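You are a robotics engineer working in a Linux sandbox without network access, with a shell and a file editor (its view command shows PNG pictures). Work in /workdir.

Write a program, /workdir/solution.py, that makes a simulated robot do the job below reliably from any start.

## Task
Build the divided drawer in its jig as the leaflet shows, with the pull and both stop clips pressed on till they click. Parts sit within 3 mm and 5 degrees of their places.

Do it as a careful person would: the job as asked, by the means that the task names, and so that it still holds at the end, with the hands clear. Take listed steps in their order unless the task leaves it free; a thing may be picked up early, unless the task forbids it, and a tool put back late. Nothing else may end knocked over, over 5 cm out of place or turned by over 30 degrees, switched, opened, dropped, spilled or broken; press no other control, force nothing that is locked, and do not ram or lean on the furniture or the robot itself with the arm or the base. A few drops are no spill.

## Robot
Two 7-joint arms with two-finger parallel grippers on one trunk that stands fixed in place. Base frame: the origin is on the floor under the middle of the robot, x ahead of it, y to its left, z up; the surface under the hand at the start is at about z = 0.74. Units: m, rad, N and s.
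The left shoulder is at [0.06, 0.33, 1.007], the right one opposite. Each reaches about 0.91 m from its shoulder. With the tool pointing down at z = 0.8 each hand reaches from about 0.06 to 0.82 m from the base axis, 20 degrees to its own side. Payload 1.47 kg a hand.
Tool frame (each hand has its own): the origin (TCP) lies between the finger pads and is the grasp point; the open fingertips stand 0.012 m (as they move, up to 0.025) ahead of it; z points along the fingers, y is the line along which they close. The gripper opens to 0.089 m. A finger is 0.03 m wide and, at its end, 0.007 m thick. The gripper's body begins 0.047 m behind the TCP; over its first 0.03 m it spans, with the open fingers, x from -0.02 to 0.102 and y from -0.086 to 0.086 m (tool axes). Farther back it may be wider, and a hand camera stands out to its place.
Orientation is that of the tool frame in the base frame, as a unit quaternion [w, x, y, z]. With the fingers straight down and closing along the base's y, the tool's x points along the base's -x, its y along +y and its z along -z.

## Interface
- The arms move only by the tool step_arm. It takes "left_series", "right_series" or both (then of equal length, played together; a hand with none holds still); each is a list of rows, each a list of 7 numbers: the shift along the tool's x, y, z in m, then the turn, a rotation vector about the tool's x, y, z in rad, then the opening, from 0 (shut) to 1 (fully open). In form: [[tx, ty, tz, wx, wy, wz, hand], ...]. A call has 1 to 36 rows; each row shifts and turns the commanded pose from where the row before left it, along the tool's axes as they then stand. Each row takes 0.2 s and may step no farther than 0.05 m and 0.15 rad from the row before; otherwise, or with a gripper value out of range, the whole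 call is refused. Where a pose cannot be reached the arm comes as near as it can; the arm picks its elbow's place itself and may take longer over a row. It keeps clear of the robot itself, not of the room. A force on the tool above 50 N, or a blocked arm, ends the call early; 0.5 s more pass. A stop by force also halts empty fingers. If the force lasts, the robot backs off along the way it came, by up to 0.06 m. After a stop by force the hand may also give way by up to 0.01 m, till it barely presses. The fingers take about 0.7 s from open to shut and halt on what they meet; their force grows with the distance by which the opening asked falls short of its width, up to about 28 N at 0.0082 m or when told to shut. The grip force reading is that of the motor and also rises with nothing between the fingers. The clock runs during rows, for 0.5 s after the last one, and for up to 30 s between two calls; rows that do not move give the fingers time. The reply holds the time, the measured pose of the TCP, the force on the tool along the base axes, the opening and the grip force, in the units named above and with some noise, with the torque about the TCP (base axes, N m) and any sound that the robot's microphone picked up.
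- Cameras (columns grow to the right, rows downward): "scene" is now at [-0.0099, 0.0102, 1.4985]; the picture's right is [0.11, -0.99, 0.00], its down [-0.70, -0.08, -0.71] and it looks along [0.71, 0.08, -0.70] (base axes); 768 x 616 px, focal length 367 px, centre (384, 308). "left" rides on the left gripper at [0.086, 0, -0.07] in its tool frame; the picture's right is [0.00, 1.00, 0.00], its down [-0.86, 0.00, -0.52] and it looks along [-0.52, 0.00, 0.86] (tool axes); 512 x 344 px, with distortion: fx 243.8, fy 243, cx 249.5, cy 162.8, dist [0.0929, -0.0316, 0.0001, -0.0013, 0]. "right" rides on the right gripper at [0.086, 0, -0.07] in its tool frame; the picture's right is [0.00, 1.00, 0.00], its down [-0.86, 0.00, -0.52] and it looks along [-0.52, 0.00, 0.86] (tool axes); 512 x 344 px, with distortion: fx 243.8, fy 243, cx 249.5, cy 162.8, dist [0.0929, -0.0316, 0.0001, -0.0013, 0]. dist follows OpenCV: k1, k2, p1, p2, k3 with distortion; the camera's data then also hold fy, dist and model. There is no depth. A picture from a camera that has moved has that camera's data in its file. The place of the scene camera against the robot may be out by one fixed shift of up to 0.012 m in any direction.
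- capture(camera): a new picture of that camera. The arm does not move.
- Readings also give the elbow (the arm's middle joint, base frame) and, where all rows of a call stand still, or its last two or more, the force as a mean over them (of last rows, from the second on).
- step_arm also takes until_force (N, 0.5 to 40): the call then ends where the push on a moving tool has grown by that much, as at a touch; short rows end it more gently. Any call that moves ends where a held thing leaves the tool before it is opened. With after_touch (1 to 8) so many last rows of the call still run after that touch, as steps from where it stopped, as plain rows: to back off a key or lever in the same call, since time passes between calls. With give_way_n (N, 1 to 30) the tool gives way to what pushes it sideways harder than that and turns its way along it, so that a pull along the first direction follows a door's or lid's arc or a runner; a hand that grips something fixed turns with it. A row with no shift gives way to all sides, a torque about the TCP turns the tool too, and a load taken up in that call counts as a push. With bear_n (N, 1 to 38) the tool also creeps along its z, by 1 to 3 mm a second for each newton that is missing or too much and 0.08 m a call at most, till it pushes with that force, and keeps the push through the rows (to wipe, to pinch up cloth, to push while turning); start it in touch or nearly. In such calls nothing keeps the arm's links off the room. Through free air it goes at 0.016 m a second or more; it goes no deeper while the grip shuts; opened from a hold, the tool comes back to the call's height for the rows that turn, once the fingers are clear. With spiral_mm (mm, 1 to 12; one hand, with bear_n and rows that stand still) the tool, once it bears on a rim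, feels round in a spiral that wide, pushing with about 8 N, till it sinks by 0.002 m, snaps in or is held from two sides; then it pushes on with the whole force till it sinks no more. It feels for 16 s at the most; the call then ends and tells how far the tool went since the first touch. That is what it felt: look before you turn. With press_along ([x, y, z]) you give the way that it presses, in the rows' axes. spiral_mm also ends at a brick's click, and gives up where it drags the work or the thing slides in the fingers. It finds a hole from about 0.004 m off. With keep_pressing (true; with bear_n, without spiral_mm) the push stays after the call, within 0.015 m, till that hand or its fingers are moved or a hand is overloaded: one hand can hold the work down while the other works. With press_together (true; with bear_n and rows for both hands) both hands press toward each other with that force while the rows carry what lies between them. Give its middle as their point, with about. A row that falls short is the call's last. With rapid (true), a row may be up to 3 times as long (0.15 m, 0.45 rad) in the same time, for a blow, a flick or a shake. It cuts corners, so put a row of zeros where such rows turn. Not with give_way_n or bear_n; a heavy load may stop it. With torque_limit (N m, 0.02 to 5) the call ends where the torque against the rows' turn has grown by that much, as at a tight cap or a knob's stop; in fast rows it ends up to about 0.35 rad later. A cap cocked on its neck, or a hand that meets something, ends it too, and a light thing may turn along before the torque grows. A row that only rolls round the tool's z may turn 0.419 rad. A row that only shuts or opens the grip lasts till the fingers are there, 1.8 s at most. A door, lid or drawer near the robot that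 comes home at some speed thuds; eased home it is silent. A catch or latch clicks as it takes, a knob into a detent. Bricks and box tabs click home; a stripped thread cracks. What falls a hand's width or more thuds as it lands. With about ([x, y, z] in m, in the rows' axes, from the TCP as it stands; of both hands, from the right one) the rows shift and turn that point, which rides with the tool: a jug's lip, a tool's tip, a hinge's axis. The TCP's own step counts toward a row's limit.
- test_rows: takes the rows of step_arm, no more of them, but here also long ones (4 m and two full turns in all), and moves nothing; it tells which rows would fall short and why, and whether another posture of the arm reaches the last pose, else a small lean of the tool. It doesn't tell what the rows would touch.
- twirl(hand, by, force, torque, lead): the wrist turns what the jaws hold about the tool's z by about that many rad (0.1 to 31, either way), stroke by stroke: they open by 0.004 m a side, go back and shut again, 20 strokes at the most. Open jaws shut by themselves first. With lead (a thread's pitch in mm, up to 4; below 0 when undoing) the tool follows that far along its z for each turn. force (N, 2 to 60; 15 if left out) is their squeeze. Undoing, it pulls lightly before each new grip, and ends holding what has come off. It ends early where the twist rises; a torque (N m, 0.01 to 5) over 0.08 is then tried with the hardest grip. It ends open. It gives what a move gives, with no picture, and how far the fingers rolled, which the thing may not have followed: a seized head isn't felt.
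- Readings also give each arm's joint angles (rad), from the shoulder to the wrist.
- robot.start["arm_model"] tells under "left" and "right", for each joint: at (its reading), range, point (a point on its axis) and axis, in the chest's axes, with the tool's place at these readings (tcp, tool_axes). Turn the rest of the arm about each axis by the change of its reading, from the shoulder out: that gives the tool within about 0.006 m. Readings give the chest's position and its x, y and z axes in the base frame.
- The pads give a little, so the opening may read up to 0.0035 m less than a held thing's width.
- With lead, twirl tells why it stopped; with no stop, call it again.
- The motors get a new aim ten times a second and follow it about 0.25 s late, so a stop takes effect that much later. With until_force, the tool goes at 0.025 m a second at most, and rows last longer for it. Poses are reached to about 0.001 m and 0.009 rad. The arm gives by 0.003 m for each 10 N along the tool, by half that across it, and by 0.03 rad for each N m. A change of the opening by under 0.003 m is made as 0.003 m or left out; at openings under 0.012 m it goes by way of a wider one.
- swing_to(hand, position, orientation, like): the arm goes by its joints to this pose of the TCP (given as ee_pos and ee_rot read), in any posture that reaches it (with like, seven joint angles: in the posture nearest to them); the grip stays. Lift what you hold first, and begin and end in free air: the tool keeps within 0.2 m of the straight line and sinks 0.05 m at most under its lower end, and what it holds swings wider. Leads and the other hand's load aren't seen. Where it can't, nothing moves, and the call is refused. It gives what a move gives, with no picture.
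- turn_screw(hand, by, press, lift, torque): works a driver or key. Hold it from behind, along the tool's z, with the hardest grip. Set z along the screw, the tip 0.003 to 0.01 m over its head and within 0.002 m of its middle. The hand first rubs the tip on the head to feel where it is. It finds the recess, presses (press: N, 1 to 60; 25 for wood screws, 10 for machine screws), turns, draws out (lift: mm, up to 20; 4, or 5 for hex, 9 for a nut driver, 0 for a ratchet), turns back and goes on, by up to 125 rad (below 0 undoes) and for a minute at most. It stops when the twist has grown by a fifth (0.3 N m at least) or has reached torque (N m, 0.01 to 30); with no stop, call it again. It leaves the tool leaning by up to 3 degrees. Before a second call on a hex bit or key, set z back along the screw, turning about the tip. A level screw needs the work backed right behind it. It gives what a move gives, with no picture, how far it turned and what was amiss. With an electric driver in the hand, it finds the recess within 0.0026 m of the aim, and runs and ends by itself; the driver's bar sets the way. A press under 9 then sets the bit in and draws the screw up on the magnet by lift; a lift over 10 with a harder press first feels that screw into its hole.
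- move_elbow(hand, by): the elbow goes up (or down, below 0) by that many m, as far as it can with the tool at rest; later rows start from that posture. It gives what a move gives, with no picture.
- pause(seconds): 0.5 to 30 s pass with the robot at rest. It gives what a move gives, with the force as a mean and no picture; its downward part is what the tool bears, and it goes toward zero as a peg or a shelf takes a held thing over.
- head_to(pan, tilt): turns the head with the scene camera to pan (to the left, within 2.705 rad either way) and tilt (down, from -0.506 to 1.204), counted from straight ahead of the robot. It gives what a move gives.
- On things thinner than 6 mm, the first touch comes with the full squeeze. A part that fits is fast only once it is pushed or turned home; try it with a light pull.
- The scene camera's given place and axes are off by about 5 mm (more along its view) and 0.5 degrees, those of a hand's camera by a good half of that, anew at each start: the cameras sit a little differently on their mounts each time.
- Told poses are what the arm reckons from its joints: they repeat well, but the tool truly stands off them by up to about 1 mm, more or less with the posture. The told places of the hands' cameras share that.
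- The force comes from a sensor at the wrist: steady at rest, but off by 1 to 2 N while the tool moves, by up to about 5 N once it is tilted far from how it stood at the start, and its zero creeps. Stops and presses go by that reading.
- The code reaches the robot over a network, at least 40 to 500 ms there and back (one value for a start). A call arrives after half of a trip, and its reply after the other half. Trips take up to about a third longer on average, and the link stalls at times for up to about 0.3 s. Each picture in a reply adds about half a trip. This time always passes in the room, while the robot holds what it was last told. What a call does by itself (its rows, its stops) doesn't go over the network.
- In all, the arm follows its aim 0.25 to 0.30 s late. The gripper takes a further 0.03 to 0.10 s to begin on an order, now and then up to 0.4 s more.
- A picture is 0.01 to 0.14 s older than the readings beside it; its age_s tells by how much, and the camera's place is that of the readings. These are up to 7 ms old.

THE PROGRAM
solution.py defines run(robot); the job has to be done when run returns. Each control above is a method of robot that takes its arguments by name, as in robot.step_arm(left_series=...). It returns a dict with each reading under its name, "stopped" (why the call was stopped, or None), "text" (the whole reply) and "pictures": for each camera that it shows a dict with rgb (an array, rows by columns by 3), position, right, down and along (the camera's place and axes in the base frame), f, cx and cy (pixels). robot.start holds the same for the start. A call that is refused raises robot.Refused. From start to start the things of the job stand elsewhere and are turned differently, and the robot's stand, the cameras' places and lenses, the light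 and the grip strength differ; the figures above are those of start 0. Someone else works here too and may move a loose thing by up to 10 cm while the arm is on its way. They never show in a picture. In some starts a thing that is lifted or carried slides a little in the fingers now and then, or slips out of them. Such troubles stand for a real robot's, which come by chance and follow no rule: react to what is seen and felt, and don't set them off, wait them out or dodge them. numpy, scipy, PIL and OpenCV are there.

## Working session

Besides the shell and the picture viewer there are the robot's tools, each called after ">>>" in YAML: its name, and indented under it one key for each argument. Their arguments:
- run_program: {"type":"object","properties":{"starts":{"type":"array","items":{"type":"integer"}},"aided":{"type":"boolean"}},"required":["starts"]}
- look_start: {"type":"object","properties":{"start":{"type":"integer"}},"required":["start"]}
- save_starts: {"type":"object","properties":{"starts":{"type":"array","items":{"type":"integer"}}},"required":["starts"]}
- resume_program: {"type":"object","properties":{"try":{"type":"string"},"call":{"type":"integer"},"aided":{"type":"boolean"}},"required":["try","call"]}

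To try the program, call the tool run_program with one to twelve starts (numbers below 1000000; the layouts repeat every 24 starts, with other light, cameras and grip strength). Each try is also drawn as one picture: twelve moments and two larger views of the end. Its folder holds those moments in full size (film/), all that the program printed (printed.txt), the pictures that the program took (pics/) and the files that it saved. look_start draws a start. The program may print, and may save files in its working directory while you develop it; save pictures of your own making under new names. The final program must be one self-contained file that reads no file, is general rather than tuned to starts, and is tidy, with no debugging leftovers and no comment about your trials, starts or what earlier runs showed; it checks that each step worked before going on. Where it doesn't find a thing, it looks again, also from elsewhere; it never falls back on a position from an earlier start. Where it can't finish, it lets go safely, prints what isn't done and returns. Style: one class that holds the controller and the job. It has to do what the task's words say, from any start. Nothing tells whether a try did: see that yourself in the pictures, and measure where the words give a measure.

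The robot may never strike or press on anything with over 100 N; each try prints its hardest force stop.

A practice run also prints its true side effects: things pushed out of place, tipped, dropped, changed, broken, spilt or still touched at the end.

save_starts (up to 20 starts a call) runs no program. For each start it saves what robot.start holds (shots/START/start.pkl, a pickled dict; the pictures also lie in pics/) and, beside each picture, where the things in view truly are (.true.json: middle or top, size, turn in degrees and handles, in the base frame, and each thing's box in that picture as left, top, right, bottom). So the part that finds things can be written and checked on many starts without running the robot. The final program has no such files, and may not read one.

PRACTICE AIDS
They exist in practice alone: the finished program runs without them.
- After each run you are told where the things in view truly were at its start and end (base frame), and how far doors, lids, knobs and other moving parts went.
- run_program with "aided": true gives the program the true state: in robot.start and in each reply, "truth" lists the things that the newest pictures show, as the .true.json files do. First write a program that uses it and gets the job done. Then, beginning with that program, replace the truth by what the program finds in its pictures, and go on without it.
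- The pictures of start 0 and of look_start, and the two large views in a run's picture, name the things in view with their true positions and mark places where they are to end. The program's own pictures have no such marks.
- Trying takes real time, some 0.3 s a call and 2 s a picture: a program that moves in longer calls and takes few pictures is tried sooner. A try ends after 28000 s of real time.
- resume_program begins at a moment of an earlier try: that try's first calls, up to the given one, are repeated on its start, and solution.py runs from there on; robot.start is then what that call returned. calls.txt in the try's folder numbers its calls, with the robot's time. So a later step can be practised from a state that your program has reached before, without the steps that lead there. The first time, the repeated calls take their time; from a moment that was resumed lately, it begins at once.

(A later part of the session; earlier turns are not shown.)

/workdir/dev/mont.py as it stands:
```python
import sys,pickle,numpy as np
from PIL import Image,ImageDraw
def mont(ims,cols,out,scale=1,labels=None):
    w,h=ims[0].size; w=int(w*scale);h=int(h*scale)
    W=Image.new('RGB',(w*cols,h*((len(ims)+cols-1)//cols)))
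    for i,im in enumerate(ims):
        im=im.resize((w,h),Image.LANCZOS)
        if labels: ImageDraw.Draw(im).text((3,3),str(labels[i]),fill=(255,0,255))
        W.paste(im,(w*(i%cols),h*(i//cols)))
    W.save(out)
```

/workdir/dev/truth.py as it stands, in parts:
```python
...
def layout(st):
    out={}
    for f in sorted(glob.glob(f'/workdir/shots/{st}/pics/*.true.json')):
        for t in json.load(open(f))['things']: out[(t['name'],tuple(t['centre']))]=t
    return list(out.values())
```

```bash
cd /workdir; cat src/e_plan.py; cat dev/plan_test.py dev/truth.py dev/build.py
```

```text
    # ------------------------------------------------------------------ planning

    def overhead(self, hand, tool, points):
        """A pose above the tool's, drawn in till it can be reached, that clears a whole drawer."""
        lowest = carry(tool, points)[:, 2].min()
        pose = shift(z=max(0.0, self.bench + 0.105 - lowest)) @ tool
        inward = (self.arms[hand].shoulder - pose[:3, 3]) * [1, 1, 0]
        while self.slack(hand, pose) < 0 and norm(pose[:3, 3] - tool[:3, 3]) < 0.3:
            pose = shift(*inward / norm(inward) * 0.005) @ pose
        return pose

    def access(self, hand, tool, grasp, part, rise, things):
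        """Joint angles for a pose, if the hand can come down to it and go up again, loaded or not."""
        above = shift(z=rise) @ tool
        if min(self.slack(hand, tool), self.slack(hand, above)) < 0:
            return None
        opened, shut = self.hand_skin(grasp.opening), self.hand_skin(grasp.width)
        others = [thing for thing in things if thing.name != part.name]
        if (self.gaps(carry(tool, opened), things, 0.004).min() < 0.0018
                or self.gaps(carry(tool, shut), others, 0.004).min() < 0.0012):
            return None
        joints = self.solve(hand, tool)
        if joints is None or not self.is_clear(hand, joints, tool, opened, things, 0.0018):
            return None
        loaded = np.vstack([opened, carry(inv(grasp.pose), self.shapes[part.kind].skin)])
        top = self.overhead(hand, above, loaded)
        raised = self.solve(hand, top, joints)
        if raised is None or np.abs(raised - joints).max() > 0.9:
            return None
        for share in (0.3, 0.6, 1):
            pose = shift(*(top - above)[:3, 3] * share) @ above
            if not self.is_clear(hand, raised, pose, loaded, others, 0.005):
                return None
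        return joints

    def grasp_pose(self, facing, lean, offset, top, depth, width):
        """A tool pose with the camera toward `facing` and the pads `depth` below `top`, their middle at `offset`."""
        angle, tip = np.radians(abs(lean)), self.fingertip(width)
        corner = tip * np.sin(angle) - 0.0156 * np.cos(angle)
        middle = corner + (min(0.0312 * np.cos(angle), depth / np.tan(angle + 1e-9)) - depth * np.tan(angle)) / 2
        height = top - depth + tip * np.cos(angle) + 0.0156 * np.sin(angle)
        return turn("z", facing) @ shift(offset - np.sign(lean) * middle, 0, height) @ turn("y", -lean) @ turn("x", 180)

    def grasps(self, part, pose):
        """Ways to take a part that rests at this pose, the easiest first."""
        shape = self.shapes[part.kind]
        level = shift(*pose[:3, 3]) @ turn("z", heading(pose))
        outline = carry(inv(level) @ pose, shape.skin)
        low, high = outline.min(0), outline.max(0)
        base = inv(pose) @ level @ shift(*(low + high)[:2] / 2, low[2])
        length, breadth, top = high - low
        leans = (0, 10, 20, 30, 40, 45)
        # Each kind: facing, width, spare opening, depths, leans, offsets, skews, and whether it suits the drawer.
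        if part.kind in PANELS:
            kinds = [(0, breadth, 0.016, (0.031, 0.021), leans, (0, 0.02, 0.04, 0.06, 0.088), (0,), True)]
        elif part.kind == "clip" and pose[2, 2] > 0.9:
            kinds = [(90, length, 0.012, (0.0122,), leans + (50, 55), (0,), (0,), True)]
        elif part.kind == "clip":
            kinds = [(90, length, 0.012, (top - 0.003, top - 0.008), leans + (50, 55, 60), (0,), (0,), False),
                     (0, breadth, 0.008, (top - 0.0025,), leans, (0, 0.004, 0.008), (0,), False),
                     (90, length, 0.022, (top - 0.003,), leans, (0,), (-20, 20), False)]
        else:
            depths = (min(0.03, top - 0.0022),)
            kinds = [(facing, width, min(0.014 + abs(skew) * MM, FULL_OPENING - width), depths, leans + (55,), (0,),
                      (skew,), part.kind == "pull" and facing == skew == 0)
                     for facing, width in ((0, breadth), (90, length)) for skew in (0, -15, 15, -25, 25)]
            if part.kind == "bin":
                kinds.append((90, 0.004, 0.014, (0.026, 0.019), leans[:-1], (0,), (0,), True))
        found = []
        for facing, width, spare, depths, leans, offsets, skews, final in kinds:
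            for flip, depth, lean, offset, skew in itertools.product(
                    (0, 180), depths, leans, sorted({*offsets, *np.negative(offsets)}), skews):
                if abs(offset) < max(length / 2 - 0.03, 0.01):
                    held = base @ self.grasp_pose(facing + flip, lean, offset, top, depth, width)
                    cost = lean / 40 + abs(offset) / 0.04 + (depths[0] - depth) / 0.012 + abs(skew) / 10 - spare / 0.01
                    found.append(Record(pose=held, approach=base @ turn("z", skew) @ inv(base) @ held, width=width,
                                        opening=width + spare, cost=cost, final=final))
        return sorted(found, key=lambda grasp: grasp.cost)

    def seats(self, part):
        """Poses in which the part may be let go in the drawer; a far wall may be set in aslant."""
        flips = (0, 180) if part.kind in SYMMETRIC else (0,)
        seats = [Record(pose=self.jig.pose @ part.place @ turn("z", flip), slant=0, cost=0) for flip in flips]
        if part.kind == "back":
            heel = self.jig.pose @ part.place @ shift(y=0.0072)
            seats += [Record(pose=heel @ turn("x", -slant) @ shift(y=-0.008), slant=slant, cost=1 + slant / 4)
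                      for slant in range(4, 19, 2)]
        return seats

    def picks(self, part, pose, things):
        """A test, with a memory, of whether a hand can take the part from this pose."""
        known = {}
        there = things + [Record(name=part.name, kind=part.kind, pose=pose)]
        rise = 0.03 if part.kind in PANELS else 0.04

        def test(hand, grasp):
            if (hand, id(grasp)) not in known:
                known[hand, id(grasp)] = self.access(hand, pose @ grasp.approach, grasp, part, rise, there)
            return known[hand, id(grasp)]
        return test

    def best_move(self, part, grasps, goals, rise, pick, things):
        """The cheapest choice of hand, grasp and goal that works at both ends."""
        best = None
        for grasp, goal in sorted(itertools.product(grasps, goals), key=lambda pair: pair[0].cost + pair[1].cost):
            if best and grasp.cost + goal.cost >= best.cost:
                break
            tool = goal.pose @ grasp.pose
            for hand in HANDS:
                if self.slack(hand, tool) < 0 or pick(hand, grasp) is None:
                    continue
                joints = self.access(hand, tool, grasp, part, rise, things)
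                if joints is not None:
                    ends = np.array([pick(hand, grasp), joints])
                    cost = (grasp.cost + goal.cost + 0.1 * np.ptp(ends[:, 6]) + 0.5 * np.abs(ends[:, 2]).sum()
                            + 0.6 * np.maximum(1.1 - ends[:, 3], 0).sum())
                    if best is None or cost < best.cost:
                        best = Record(hand=hand, grasp=grasp, goal=goal, cost=cost, rise=rise, final=False)
        return best

    def final_move(self, part, pose, things):
        if pose[2, 2] < 0.9:
            return None
        grasps = [grasp for grasp in self.grasps(part, pose) if grasp.final]
        move = self.best_move(part, grasps, self.seats(part), part.drop + 0.008, self.picks(part, pose, things), things)
        if move:
            move.final = True
        return move

    def resting(self, kind, place, yaw, roll):
        """The pose of a part that touches the bench with its middle over a place."""
        shape = self.shapes[kind]
        pose = turn("z", yaw) @ turn("x", roll) @ shift(*-shape.middle)
        return shift(place[0], place[1], self.bench - carry(pose, shape.skin)[:, 2].min()) @ pose

    def free_places(self, part, things):
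        """Places on the bare bench with room for the part: roomy ones between the arms first."""
        room = norm(self.shapes[part.kind].size[:2]) / 2
        places = np.c_[self.bare[:, :2], np.full(len(self.bare), self.bench + 0.004)]
        gaps = self.gaps(places, [thing for thing in things if thing.kind != "bench"], 0.09)
        spare = np.minimum(gaps, self.bare[:, 2]) - room
        between = (self.arms["left"].shoulder + self.arms["right"].shoulder)[:2] / 2 + [0.45, 0]
        chosen = []
        for k in np.argsort(norm(places[:, :2] - between, axis=1) - 4 * np.minimum(spare, 0.04)):
            if spare[k] > 0.01 and all(norm(places[k] - other) > 0.06 for other in chosen):
                chosen.append(places[k])
        return chosen[:24]

    def set_down(self, part, pose, places, rolls, onward, things):
        """A move to one of the places, such that `onward` finds a further move from there."""
        pick = self.picks(part, pose, things)
        ends = [self.resting(part.kind, (0, 0), 0, roll) for roll in rolls]
        grasps = [grasp for grasp in self.grasps(part, pose) if any((end @ grasp.pose)[2, 2] < -0.49 for end in ends)]
        grasps = list(itertools.islice(
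            (grasp for grasp in grasps if any(pick(hand, grasp) is not None for hand in HANDS)), 12))
        for place in places if grasps else []:
            goals = []
            for yaw in range(0, 360, 30):
                then = onward(place, yaw)
                goals += [Record(pose=self.resting(part.kind, place, yaw, roll), slant=0,
                                 rest=self.resting(part.kind, place, yaw, rolls[0]),
                                 cost=then.cost + abs(roll - rolls[0]) / 15) for roll in rolls if then]
            move = self.best_move(part, grasps, goals, 0.03, pick, things)
            if move:
                return move
        return None

    def next_move(self, part, things, direct=True):
        """The part's next move: into the drawer, or else to where, and how, it can go on from."""
        things = [thing for thing in things if thing.name != part.name]
        move = direct and self.final_move(part, part.pose, things)
        if move:
            return move
        places, finals = self.free_places(part, things), {}
        roll = np.degrees(np.arctan2(part.pose[2, 1], part.pose[2, 2]))
        rolls = (0,) if abs(roll) < 20 else np.sign(roll) * np.array([0, 10, 20])

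        def finish(place, yaw):
            key = (*place, yaw % (180 if part.kind in SYMMETRIC else 360))
            if key not in finals:
                finals[key] = self.final_move(part, self.resting(part.kind, place, yaw, 0), things)
            return finals[key]

        def stand_up(place, yaw):
            return self.set_down(part, self.resting(part.kind, place, yaw, roll), places, rolls, finish, things)

        move = self.set_down(part, part.pose, places, rolls, finish, things)
        if move or abs(roll) < 20:
            return move
        return self.set_down(part, part.pose, places, (roll,), stand_up, things)

import sys,time; sys.path.insert(0,'/workdir/dev')
from truth import *; import build
globals().update(build.load())
def from_truth(b,t):
    kind=t['name'].replace('drawer ','').replace('stop ','').replace('edge ','')
    c=np.array(t['centre']); yaw=t['yaw']
    if kind=='clip': return kind,shift(*c)@turn('z',yaw)@turn('x',t['tilt'])@shift(z=-0.014)
    if kind in('back','side'): yaw+=180
    return kind,shift(c[0],c[1],t['foot_top_z'][0])@turn('z',yaw)
def setup(b,L):
    J=np.array([t for t in L if t['name']=='drawer front'][0]['centre'])+[.01,-.415,0]; J[2]=.74
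    b.jig=b.add_fixture('jig',shift(*J)); b.add_fixture('bottom',shift(*J)); b.add_fixture('felt',shift(*J))
    lf=[t for t in L if t['name']=='drawer leaflet']
    c,yaw=(lf[0]['centre'],lf[0]['yaw']) if lf else (J+[.28,0.05,0],-90)
    b.add_fixture('leaflet',shift(c[0],c[1],.74)@turn('z',yaw)@shift(y=-.0965)@turn('x',-29))
    pool=[from_truth(b,t) for t in L if t['name'] not in('drawer leaflet','drawer bottom')]
    for p in b.parts:
        c=[i for i,(k,T) in enumerate(pool) if k==p.kind]
        key={'left side':lambda T:-T[1,3],'right short divider':lambda T:T[1,3],'far long divider':lambda T:T[1,3],'left clip':lambda T:-T[1,3]}.get(p.name,lambda T:0)
        i=min(c,key=lambda i:key(pool[i][1])); p.pose=pool.pop(i)[1]
        if p.kind in PANELS: b.add_fixture('rack',p.pose.copy())
    g=np.array([(x,y) for x in np.arange(-.24,.38,.01) for y in np.arange(-.68,.7,.01)])
    b.bare=np.c_[g+J[:2],np.minimum(np.minimum(g[:,0]+.24,.38-g[:,0]),np.minimum(g[:,1]+.68,.7-g[:,1]))]
def describe(b,p,m):
    T=p.pose@m.grasp.approach; G=m.goal.pose@m.grasp.pose
    ln=lambda T:int(round(np.degrees(np.arccos(-T[2,2]))*np.sign(T[2,0]+1e-9)))
    s=f"{m.hand[0].upper()}{ln(T)}"
    if p.kind in PANELS:
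        o=(m.grasp.pose[:3,3]+0.015*m.grasp.pose[:3,2])[0]
        if abs(o)>.012:s+=f"o{o*1e3:.0f}"
    if not np.allclose(m.grasp.approach,m.grasp.pose): s+='skew'
    if m.goal.slant: s+=f"s{m.goal.slant}"
    if not m.final: s+=f">{ln(G)}w{m.grasp.width*1e3:.0f}@{(G-b.jig.pose)[0,3]*1e3:.0f},{(G-b.jig.pose)[1,3]*1e3:.0f}"
    return s
if __name__=='drawer' or True:
  if len(sys.argv)>1 and sys.argv[0].endswith('plan_test.py'):
    for st in map(int,sys.argv[1:]):
        b=DrawerBuilder(Record(start=pickle.load(open(f'/workdir/shots/{st}/start.pkl','rb')))); setup(b,layout(st)); out=[];t0=time.time()
        for p in b.parts:
            o=[]
            for k in range(4):
                m=b.next_move(p,b.things())
                if not m: o.append('NONE'); break
                o.append(describe(b,p,m))
                if m.final: break
                p.pose=m.goal.rest
            p.pose=b.jig.pose@p.place; out.append('+'.join(o))
        print(st,b.jig.pose[:2,3].round(2),'%.0fs'%(time.time()-t0),' '.join(out),flush=True)
import json,pickle,glob,numpy as np
def layout(st):
    out={}
    for f in sorted(glob.glob(f'/workdir/shots/{st}/pics/*.true.json')):
        for t in json.load(open(f))['things']: out[(t['name'],tuple(t['centre']))]=t
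    return list(out.values())
import glob,sys
def source(): return ''.join(open(f).read() for f in sorted(glob.glob('/workdir/src/*.py')))
def load():
    g={'__name__':'drawer'}; src=source(); open('/workdir/dev/whole.py','w').write(src); exec(compile(src,'/workdir/dev/whole.py','exec'),g); return g
```

```bash
cd /workdir; cat dev/core.py; cat solution.py; cat dev/m.py dev/vis0.py; ls runs/011_start10 runs/011_start10/film start0/pics shots/0 shots/0/pics
```

```text
from kin import *
class Core(Kin):
    def __init__(s,robot,st=None):
        Kin.__init__(s,robot.start if 'arm_model' in robot.start else pickle.load(open(f'/workdir/shots/{st}/start.pkl','rb')))
        s.robot=robot; s.now=robot.start
        s.aim={h:s.pose(h) for h in('left','right')}
        s.opening={h:s.now[h+'_grip_width'] for h in('left','right')}
        s.pics=[]
    def pose(s,h):
        w,x,y,z=s.now[h+'_ee_rot']; return np.array(s.now[h+'_ee_pos']),Rot.from_quat([x,y,z,w]).as_matrix()
    def force(s,h): return np.array(s.now.get(h+'_mean force',s.now[h+'_ft_force'])),np.array(s.now[h+'_ft_torque'])
    def swing(s,h,p,R):
        p=np.array(p,float);q,e,_=s.ik(h,p,R)
        x,y,z,w=Rot.from_matrix(R).as_quat()
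        s.now=s.robot.swing_to(hand=h,position=p.tolist(),orientation=[w,x,y,z],like=q.tolist())
        s.aim[h]=(p,R)
        if s.now['stopped']: print('SWING STOP',s.now['stopped']); s.aim[h]=s.pose(h)
    def glide(s,h,p=None,R=None,w=None,step=0.02,turn=0.1,rest=2,**kw):
        p0,R0=s.aim[h]; p=p0 if p is None else np.array(p,float); R=R0 if R is None else R
        if w is not None: s.opening[h]=w
        g=float(np.clip(s.opening[h]/0.0888,0,1))
        rv=rvec(R0.T@R); n=int(np.ceil(max(np.linalg.norm(p-p0)/step,np.linalg.norm(rv)/turn,1e-6)-1e-9))
        rows=[[*((R0@rot(rv*i/n)).T@(p-p0)/n).tolist(),*(rv/n).tolist(),g] for i in range(n)]+[[0]*6+[g]]*rest
        for i in range(0,len(rows),36):
            s.now=s.robot.step_arm(**{h+'_series':rows[i:i+36]},**kw)
            if s.now['stopped']:
                s.aim[h]=s.pose(h); return s.now['stopped']
        s.aim[h]=(p,R)
    def settle(s,h,p,R,n=3):
        for i in range(n):
            p1,R1=s.pose(h); dp=np.round((p-p1)*1000*0.92)/1000; dr=np.round(rvec(R@R1.T)/0.00873*0.92)*0.00873
            if not(dp.any() or dr.any()):break
            s.glide(h,s.aim[h][0]+dp,rot(dr)@s.aim[h][1])
    def cap(s,h,tag=''):
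        p=s.robot.capture(camera=h)['pictures'][h]; s.pics.append(dict(p,tag=tag,cam=h,pose=None if h=='scene' else s.pose(h),w=None if h=='scene' else s.now[h+'_grip_width'])); return p
    def save(s): pickle.dump(s.pics,open('pics.pkl','wb'))
    def say(s,h,tag,p=None,R=None):
        p1,R1=s.pose(h);F,T=s.force(h)
        if p is None:p,R=s.aim[h]
        extra=[l.split(':')[0][:22] if l.startswith('stopped') and 'as much as was asked' in l else l for l in s.now['text'].split('\n') if not l.startswith(('left_','right_','time','chest','head','left joints','right joints'))]
        print(tag,'t%.0f'%s.now['time'],'d',np.round((p1-p)*1e3,1),'r',np.round(rvec(R1@R.T)*1e3).astype(int),'F',np.round(F,1),'T',T,'w%.1f'%(s.now[h+'_grip_width']*1e3),*extra)
import sys; sys.path.insert(0,'/workdir/dev')
from core import *
def run(robot):
    np.set_printoptions(precision=3,suppress=True,linewidth=170)
    s=Core(robot); T=robot.start['truth']
    J=np.array([t for t in T if t['name']=='drawer bottom'][0]['centre']); J[2]=0
    which={(.46,-.07):'lside',(.51,-.02):'lshort',(.56,.03):'long1'}.get((round(J[0],2),round(J[1],2)))
    park={'left':((0.2,.55,1.05),rz(200)@DOWN),'right':((0.2,-.55,1.05),rz(160)@DOWN)}
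    for h in park: s.swing(h,*park[h])
    A=rz(180)@DOWN;B=rz(90)@DOWN;cur=None
    for name,tn,h,g,t,Rg,Rp,th,H,hh in(
        ('back','drawer back','left',(-.01,.365,.812),(.097,0,.815),A,B,.016,.014,.068),('front','drawer front','left',(-.01,.415,.812),(-.097,0,.815),A,B,.016,.014,.068),
        ('lside','drawer side','right',(0,-.268,.805),(0,.134,.815),A,A,.012,.061,.061),('rside','drawer side','right',(0,-.315,.805),(0,-.134,.815),DOWN,A,.012,.061,.061),
        ('rshort','short divider','right',(-.005,-.222,.786),(0,-.0435,.796),A,A,.008,.061,.042),('lshort','short divider','left',(-.005,.222,.786),(0,.0435,.796),A,A,.008,.061,.042),
        ('long1','long divider','left',(-.01,.268,.786),(.0315,0,.796),A,B,.008,.061,.042),('long2','long divider','left',(-.01,.315,.786),(-.0315,0,.796),A,B,.008,.061,.042)):
        if cur and cur!=h: s.swing(cur,*park[cur])
        cur=h; g=J+g;t=J+t
        c=[x for x in T if x['name']==tn and abs(x['centre'][1]-g[1])<0.015]
        if c: g[:2]=c[0]['centre'][:2]
        s.swing(h,g+[0,0,.08],Rg); s.glide(h,w=th+.018,rest=1); s.settle(h,g+[0,0,.08],Rg)
        s.glide(h,s.aim[h][0]-[0,0,.08],rest=1)
        s.glide(h,w=0,rest=2); g=s.pose(h)[0]*[1,0,1]+g*[0,1,0]-g
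        s.glide(h,s.aim[h][0]+[0,0,.13],step=0.015)
        s.swing(h,t+[0,0,.12],Rp)
        r=robot.capture(camera='scene'); p,R=s.pose(h)
        c=min([x for x in r['truth'] if x['name']==tn],key=lambda x:np.linalg.norm(x['centre']-p))
        sl=np.array(c['centre'])+[0,0,hh/2]-p
        print(name,'in hand',np.round(sl*1e3,1),c['yaw'],c['tilt'],'w',s.now[h+'_grip_width'],'t',s.now['time'])
        if s.now[h+'_grip_width']<th-.003: print('LOST'); break
        if abs(sl[2])>.002:t[2]-=sl[2]
        H+=.004
        ax,ay=np.abs(Rp[:,0]),np.abs(Rp[:,1])
        offs=[(0,0),(0,1),(0,-1),(1,0),(-1,0),(1,1),(-1,-1),(1,-1),(-1,1)]
        if name==which: offs=[(0,0),(0,1),(0,2),(0,3),(0,-1),(0,-2),(0,-3),(1,0),(2,0),(3,0),(-1,0),(-2,0),(-3,0)]+offs
        for k,(dx,dy) in enumerate(offs):
            o=(dx*ax+dy*ay)/1000
            s.glide(h,t+o+[0,0,H],Rp,rest=1); s.settle(h,t+o+[0,0,H],Rp); p0=s.pose(h)[0]
            st=s.glide(h,s.aim[h][0]-[0,0,.012 if H>.03 else .015],step=0.001,rest=0,until_force=3); p,R=s.pose(h);F,Q=s.force(h)
            print('   ',dx,dy,'from %.1f %.1f'%((p0-t)@ax*1e3,(p0-t)@ay*1e3),'to %.1f %.1f %.1f'%((p-t)@ax*1e3,(p-t)@ay*1e3,(p-t)[2]*1e3),'r',np.round(rvec(R@Rp.T)*1e3).astype(int),'F',np.round(F,1),'STOP' if st else '')
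            if not st and (name!=which or k>12):break
            s.glide(h,np.r_[s.aim[h][0][:2],t[2]+H],step=0.01,rest=0)
        else: break
        st=s.glide(h,s.aim[h][0]*[1,1,0]+[0,0,t[2]-.004],step=0.003,rest=0,until_force=8); s.say(h,'   push',t,Rp)
        s.glide(h,w=th+.014,rest=2)
        s.glide(h,s.aim[h][0]+[0,0,.1],rest=0)
    s.swing(cur,*park[cur])
import sys,glob; sys.path.insert(0,'/workdir/dev')
from mont import *
d=sorted(glob.glob('/workdir/runs/%03d_*'%int(sys.argv[1])))[0]
p=pickle.load(open(d+'/pics.pkl','rb'))
idx=[int(a) for a in sys.argv[2].split(',')] if len(sys.argv)>2 and sys.argv[2]!='all' else range(len(p))
cols=int(sys.argv[3]) if len(sys.argv)>3 else 3
sc=float(sys.argv[4]) if len(sys.argv)>4 else 1
mont([Image.fromarray(p[i]['rgb']).resize((512,344)) if p[i]['cam']=='scene' else Image.fromarray(p[i]['rgb']) for i in idx],cols,'/workdir/dev/a.png',sc,[f'{i} '+p[i]['tag'] for i in idx])
print(len(p))
import numpy as np, cv2, pickle
from scipy.spatial.transform import Rotation as Rot
from scipy.ndimage import map_coordinates, gaussian_filter
from scipy.optimize import least_squares
class Cam:
    def __init__(s,p,corr=None):
        s.p=p; s.rgb=p['rgb']
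        R=np.array([p['right'],p['down'],p['along']]).T
        u,_,v=np.linalg.svd(R); s.R0=u@v; s.c0=np.array(p['position'],float)
        s.fx=p['f']; s.fy=p.get('fy',p['f']); s.cx=p['cx']; s.cy=p['cy']; s.d=np.array(p.get('dist',[0]*5),float)
        s.set(np.zeros(6) if corr is None else corr)
    def set(s,c):
        s.c=s.c0+s.R0@c[:3]; s.R=s.R0@Rot.from_rotvec(c[3:6]).as_matrix()
    def proj(s,P):
        q=(np.asarray(P,float)-s.c)@s.R
        x=q[...,0]/q[...,2]; y=q[...,1]/q[...,2]; r=x*x+y*y; k1,k2,p1,p2,k3=s.d
        f=1+r*(k1+r*(k2+r*k3))
        return np.stack([s.fx*(x*f+2*p1*x*y+p2*(r+2*x*x))+s.cx, s.fy*(y*f+p1*(r+2*y*y)+2*p2*x*y)+s.cy],-1)
    def ortho(s,o,a,b,na,nb,res,interp=cv2.INTER_CUBIC):
        i,j=np.meshgrid(np.arange(na),np.arange(nb))
        P=np.array(o)+i[...,None]*res*np.array(a)+j[...,None]*res*np.array(b)
        uv=s.proj(P).astype(np.float32)
        return cv2.remap(s.rgb,uv[...,0],uv[...,1],interp)
def edge_search(cam,P,T,reach,sm=0.7):
    img=cam.__dict__.setdefault('f32',gaussian_filter(cam.rgb.astype(np.float32),(sm,sm,0)))
    uv=cam.proj(P); t=cam.proj(P+T*1e-4)-uv; t/=np.linalg.norm(t,axis=1,keepdims=True); n=np.stack([-t[:,1],t[:,0]],1)
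    ss=np.arange(-reach,reach+.01,0.25)
    prof=0
    for k in(-1,0,1):
        q=uv[:,None]+n[:,None]*ss[None,:,None]+t[:,None]*k
        prof=prof+np.stack([map_coordinates(img[...,c],[q[...,1],q[...,0]],order=3,mode='nearest',prefilter=False) for c in range(3)],-1)/3
    g=np.linalg.norm(np.gradient(prof,axis=1),axis=2)*4
    i=np.clip(g.argmax(1),1,len(ss)-2); r=np.arange(len(i)); a,b,c=g[r,i-1],g[r,i],g[r,i+1]
    off=ss[i]+0.25*0.5*(a-c)/np.minimum(a-2*b+c,-1e-6)
    h,w=img.shape[:2]
    dark=(prof.max(2).min(1)<62)
    ok=(uv[:,0]>reach)&(uv[:,0]<w-reach)&(uv[:,1]>reach)&(uv[:,1]<h-reach)&(b>3)&(np.abs(off)<reach-0.3)&(((P-cam.c)@cam.R[:,2])>0.02)
    return uv+n*off[:,None],n,ok,b,dark
runs/011_start10:
calls.txt
film
film.png
pics
printed.txt
solution.py

runs/011_start10/film:
00_0s.png
01_21s.png
02_41s.png
03_64s.png
04_81s.png
05_105s.png
06_123s.png
07_152s.png
08_189s.png
09_225s.png
10_254s.png
11_294s.png

shots/0:
pics
start.pkl

shots/0/pics:
000_left.json
000_left.png
000_left.true.json
000_right.json
000_right.png
000_right.true.json
000_scene.json
000_scene.png
000_scene.true.json

start0/pics:
000_left.json
000_left.png
000_right.json
000_right.png
000_scene.json
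000_scene.png
```

View /workdir/start0/pics/000_scene.png

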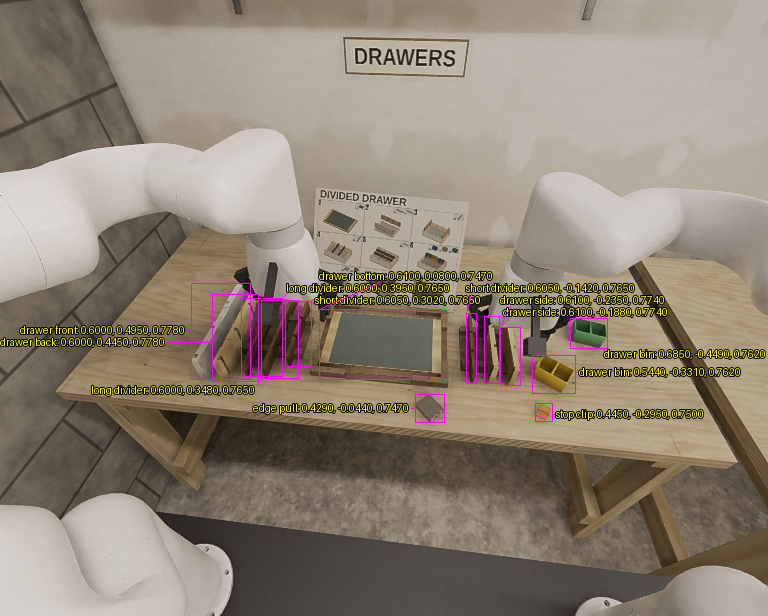

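```bash
cd /workdir; python3 dev/m.py 5 all 4 0.75; cp dev/a.png dev/b.png; python3 dev/m.py 9 all 4 0.75; cp dev/a.png dev/c.png; python3 dev/m.py 4 all 3 1; python3 -c "
import sys; sys.path.insert(0,'dev')
from truth import *
for t in layout(1): print(t)
"
```

```text
24
16
10
{'name': 'drawer front', 'centre': [0.4, 0.395, 0.778], 'size': [0.3, 0.016, 0.068], 'yaw': 0.0, 'tilt': 0, 'foot_top_z': [0.744, 0.812], 'box': [208, 270, 251, 383]}
{'name': 'drawer back', 'centre': [0.4, 0.345, 0.778], 'size': [0.3, 0.016, 0.068], 'yaw': 0.0, 'tilt': 0, 'foot_top_z': [0.744, 0.812], 'box': [230, 269, 268, 382]}
{'name': 'drawer side', 'centre': [0.41, -0.288, 0.774], 'size': [0.193, 0.012, 0.061], 'yaw': 0.0, 'tilt': 0, 'foot_top_z': [0.744, 0.805], 'box': [478, 273, 505, 346]}
{'name': 'short divider', 'centre': [0.405, 0.202, 0.765], 'size': [0.192, 0.008, 0.042], 'yaw': 0.0, 'tilt': 0, 'foot_top_z': [0.744, 0.786], 'box': [301, 287, 313, 357]}
{'name': 'long divider', 'centre': [0.4, 0.295, 0.765], 'size': [0.264, 0.008, 0.042], 'yaw': 0.0, 'tilt': 0, 'foot_top_z': [0.744, 0.786], 'box': [260, 279, 282, 374]}
{'name': 'drawer side', 'centre': [0.41, -0.335, 0.774], 'size': [0.193, 0.012, 0.061], 'yaw': 0.0, 'tilt': 0, 'foot_top_z': [0.744, 0.805], 'box': [494, 272, 524, 345]}
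{'name': 'short divider', 'centre': [0.405, -0.242, 0.765], 'size': [0.192, 0.008, 0.042], 'yaw': 0.0, 'tilt': 0, 'foot_top_z': [0.744, 0.786], 'box': [463, 279, 484, 348]}
{'name': 'long divider', 'centre': [0.4, 0.248, 0.765], 'size': [0.264, 0.008, 0.042], 'yaw': 0.0, 'tilt': 0, 'foot_top_z': [0.744, 0.786], 'box': [279, 278, 299, 373]}
{'name': 'drawer bin', 'centre': [0.685, -0.263, 0.762], 'size': [0.076, 0.05, 0.044], 'yaw': 40.0, 'tilt': 0, 'foot_top_z': [0.74, 0.784], 'box': [447, 223, 477, 252]}
{'name': 'drawer bin', 'centre': [0.463, -0.533, 0.762], 'size': [0.076, 0.05, 0.044], 'yaw': 75.0, 'tilt': 0, 'foot_top_z': [0.74, 0.784], 'box': [554, 277, 591, 303]}
{'name': 'drawer bin', 'centre': [0.382, -0.467, 0.762], 'size': [0.076, 0.05, 0.044], 'yaw': 94.0, 'tilt': 0, 'foot_top_z': [0.74, 0.784], 'box': [539, 303, 580, 329]}
{'name': 'stop clip', 'centre': [0.232, -0.114, 0.75], 'size': [0.024, 0.023, 0.028], 'yaw': 96.0, 'tilt': 119, 'foot_top_z': [0.733, 0.767], 'box': [427, 373, 440, 387]}
{'name': 'stop clip', 'centre': [0.689, -0.428, 0.75], 'size': [0.024, 0.023, 0.028], 'yaw': 151.0, 'tilt': 119, 'foot_top_z': [0.733, 0.767]}
{'name': 'edge pull', 'centre': [0.24, -0.463, 0.747], 'size': [0.05, 0.042, 0.014], 'yaw': 143.0, 'tilt': 0, 'foot_top_z': [0.74, 0.754], 'box': [561, 356, 587, 383]}
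{'name': 'drawer leaflet', 'centre': [0.681, 0.079, 0.873], 'size': [0.42, 0.193, 0.265], 'yaw': -90.0, 'tilt': 0, 'foot_top_z': [0.74, 1.005], 'box': [264, 158, 426, 274]}
{'name': 'drawer bottom', 'centre': [0.41, -0.02, 0.747], 'size': [0.3, 0.21, 0.014], 'yaw': -90.0, 'tilt': 0, 'foot_top_z': [0.74, 0.754], 'box': [334, 285, 451, 356]}
```

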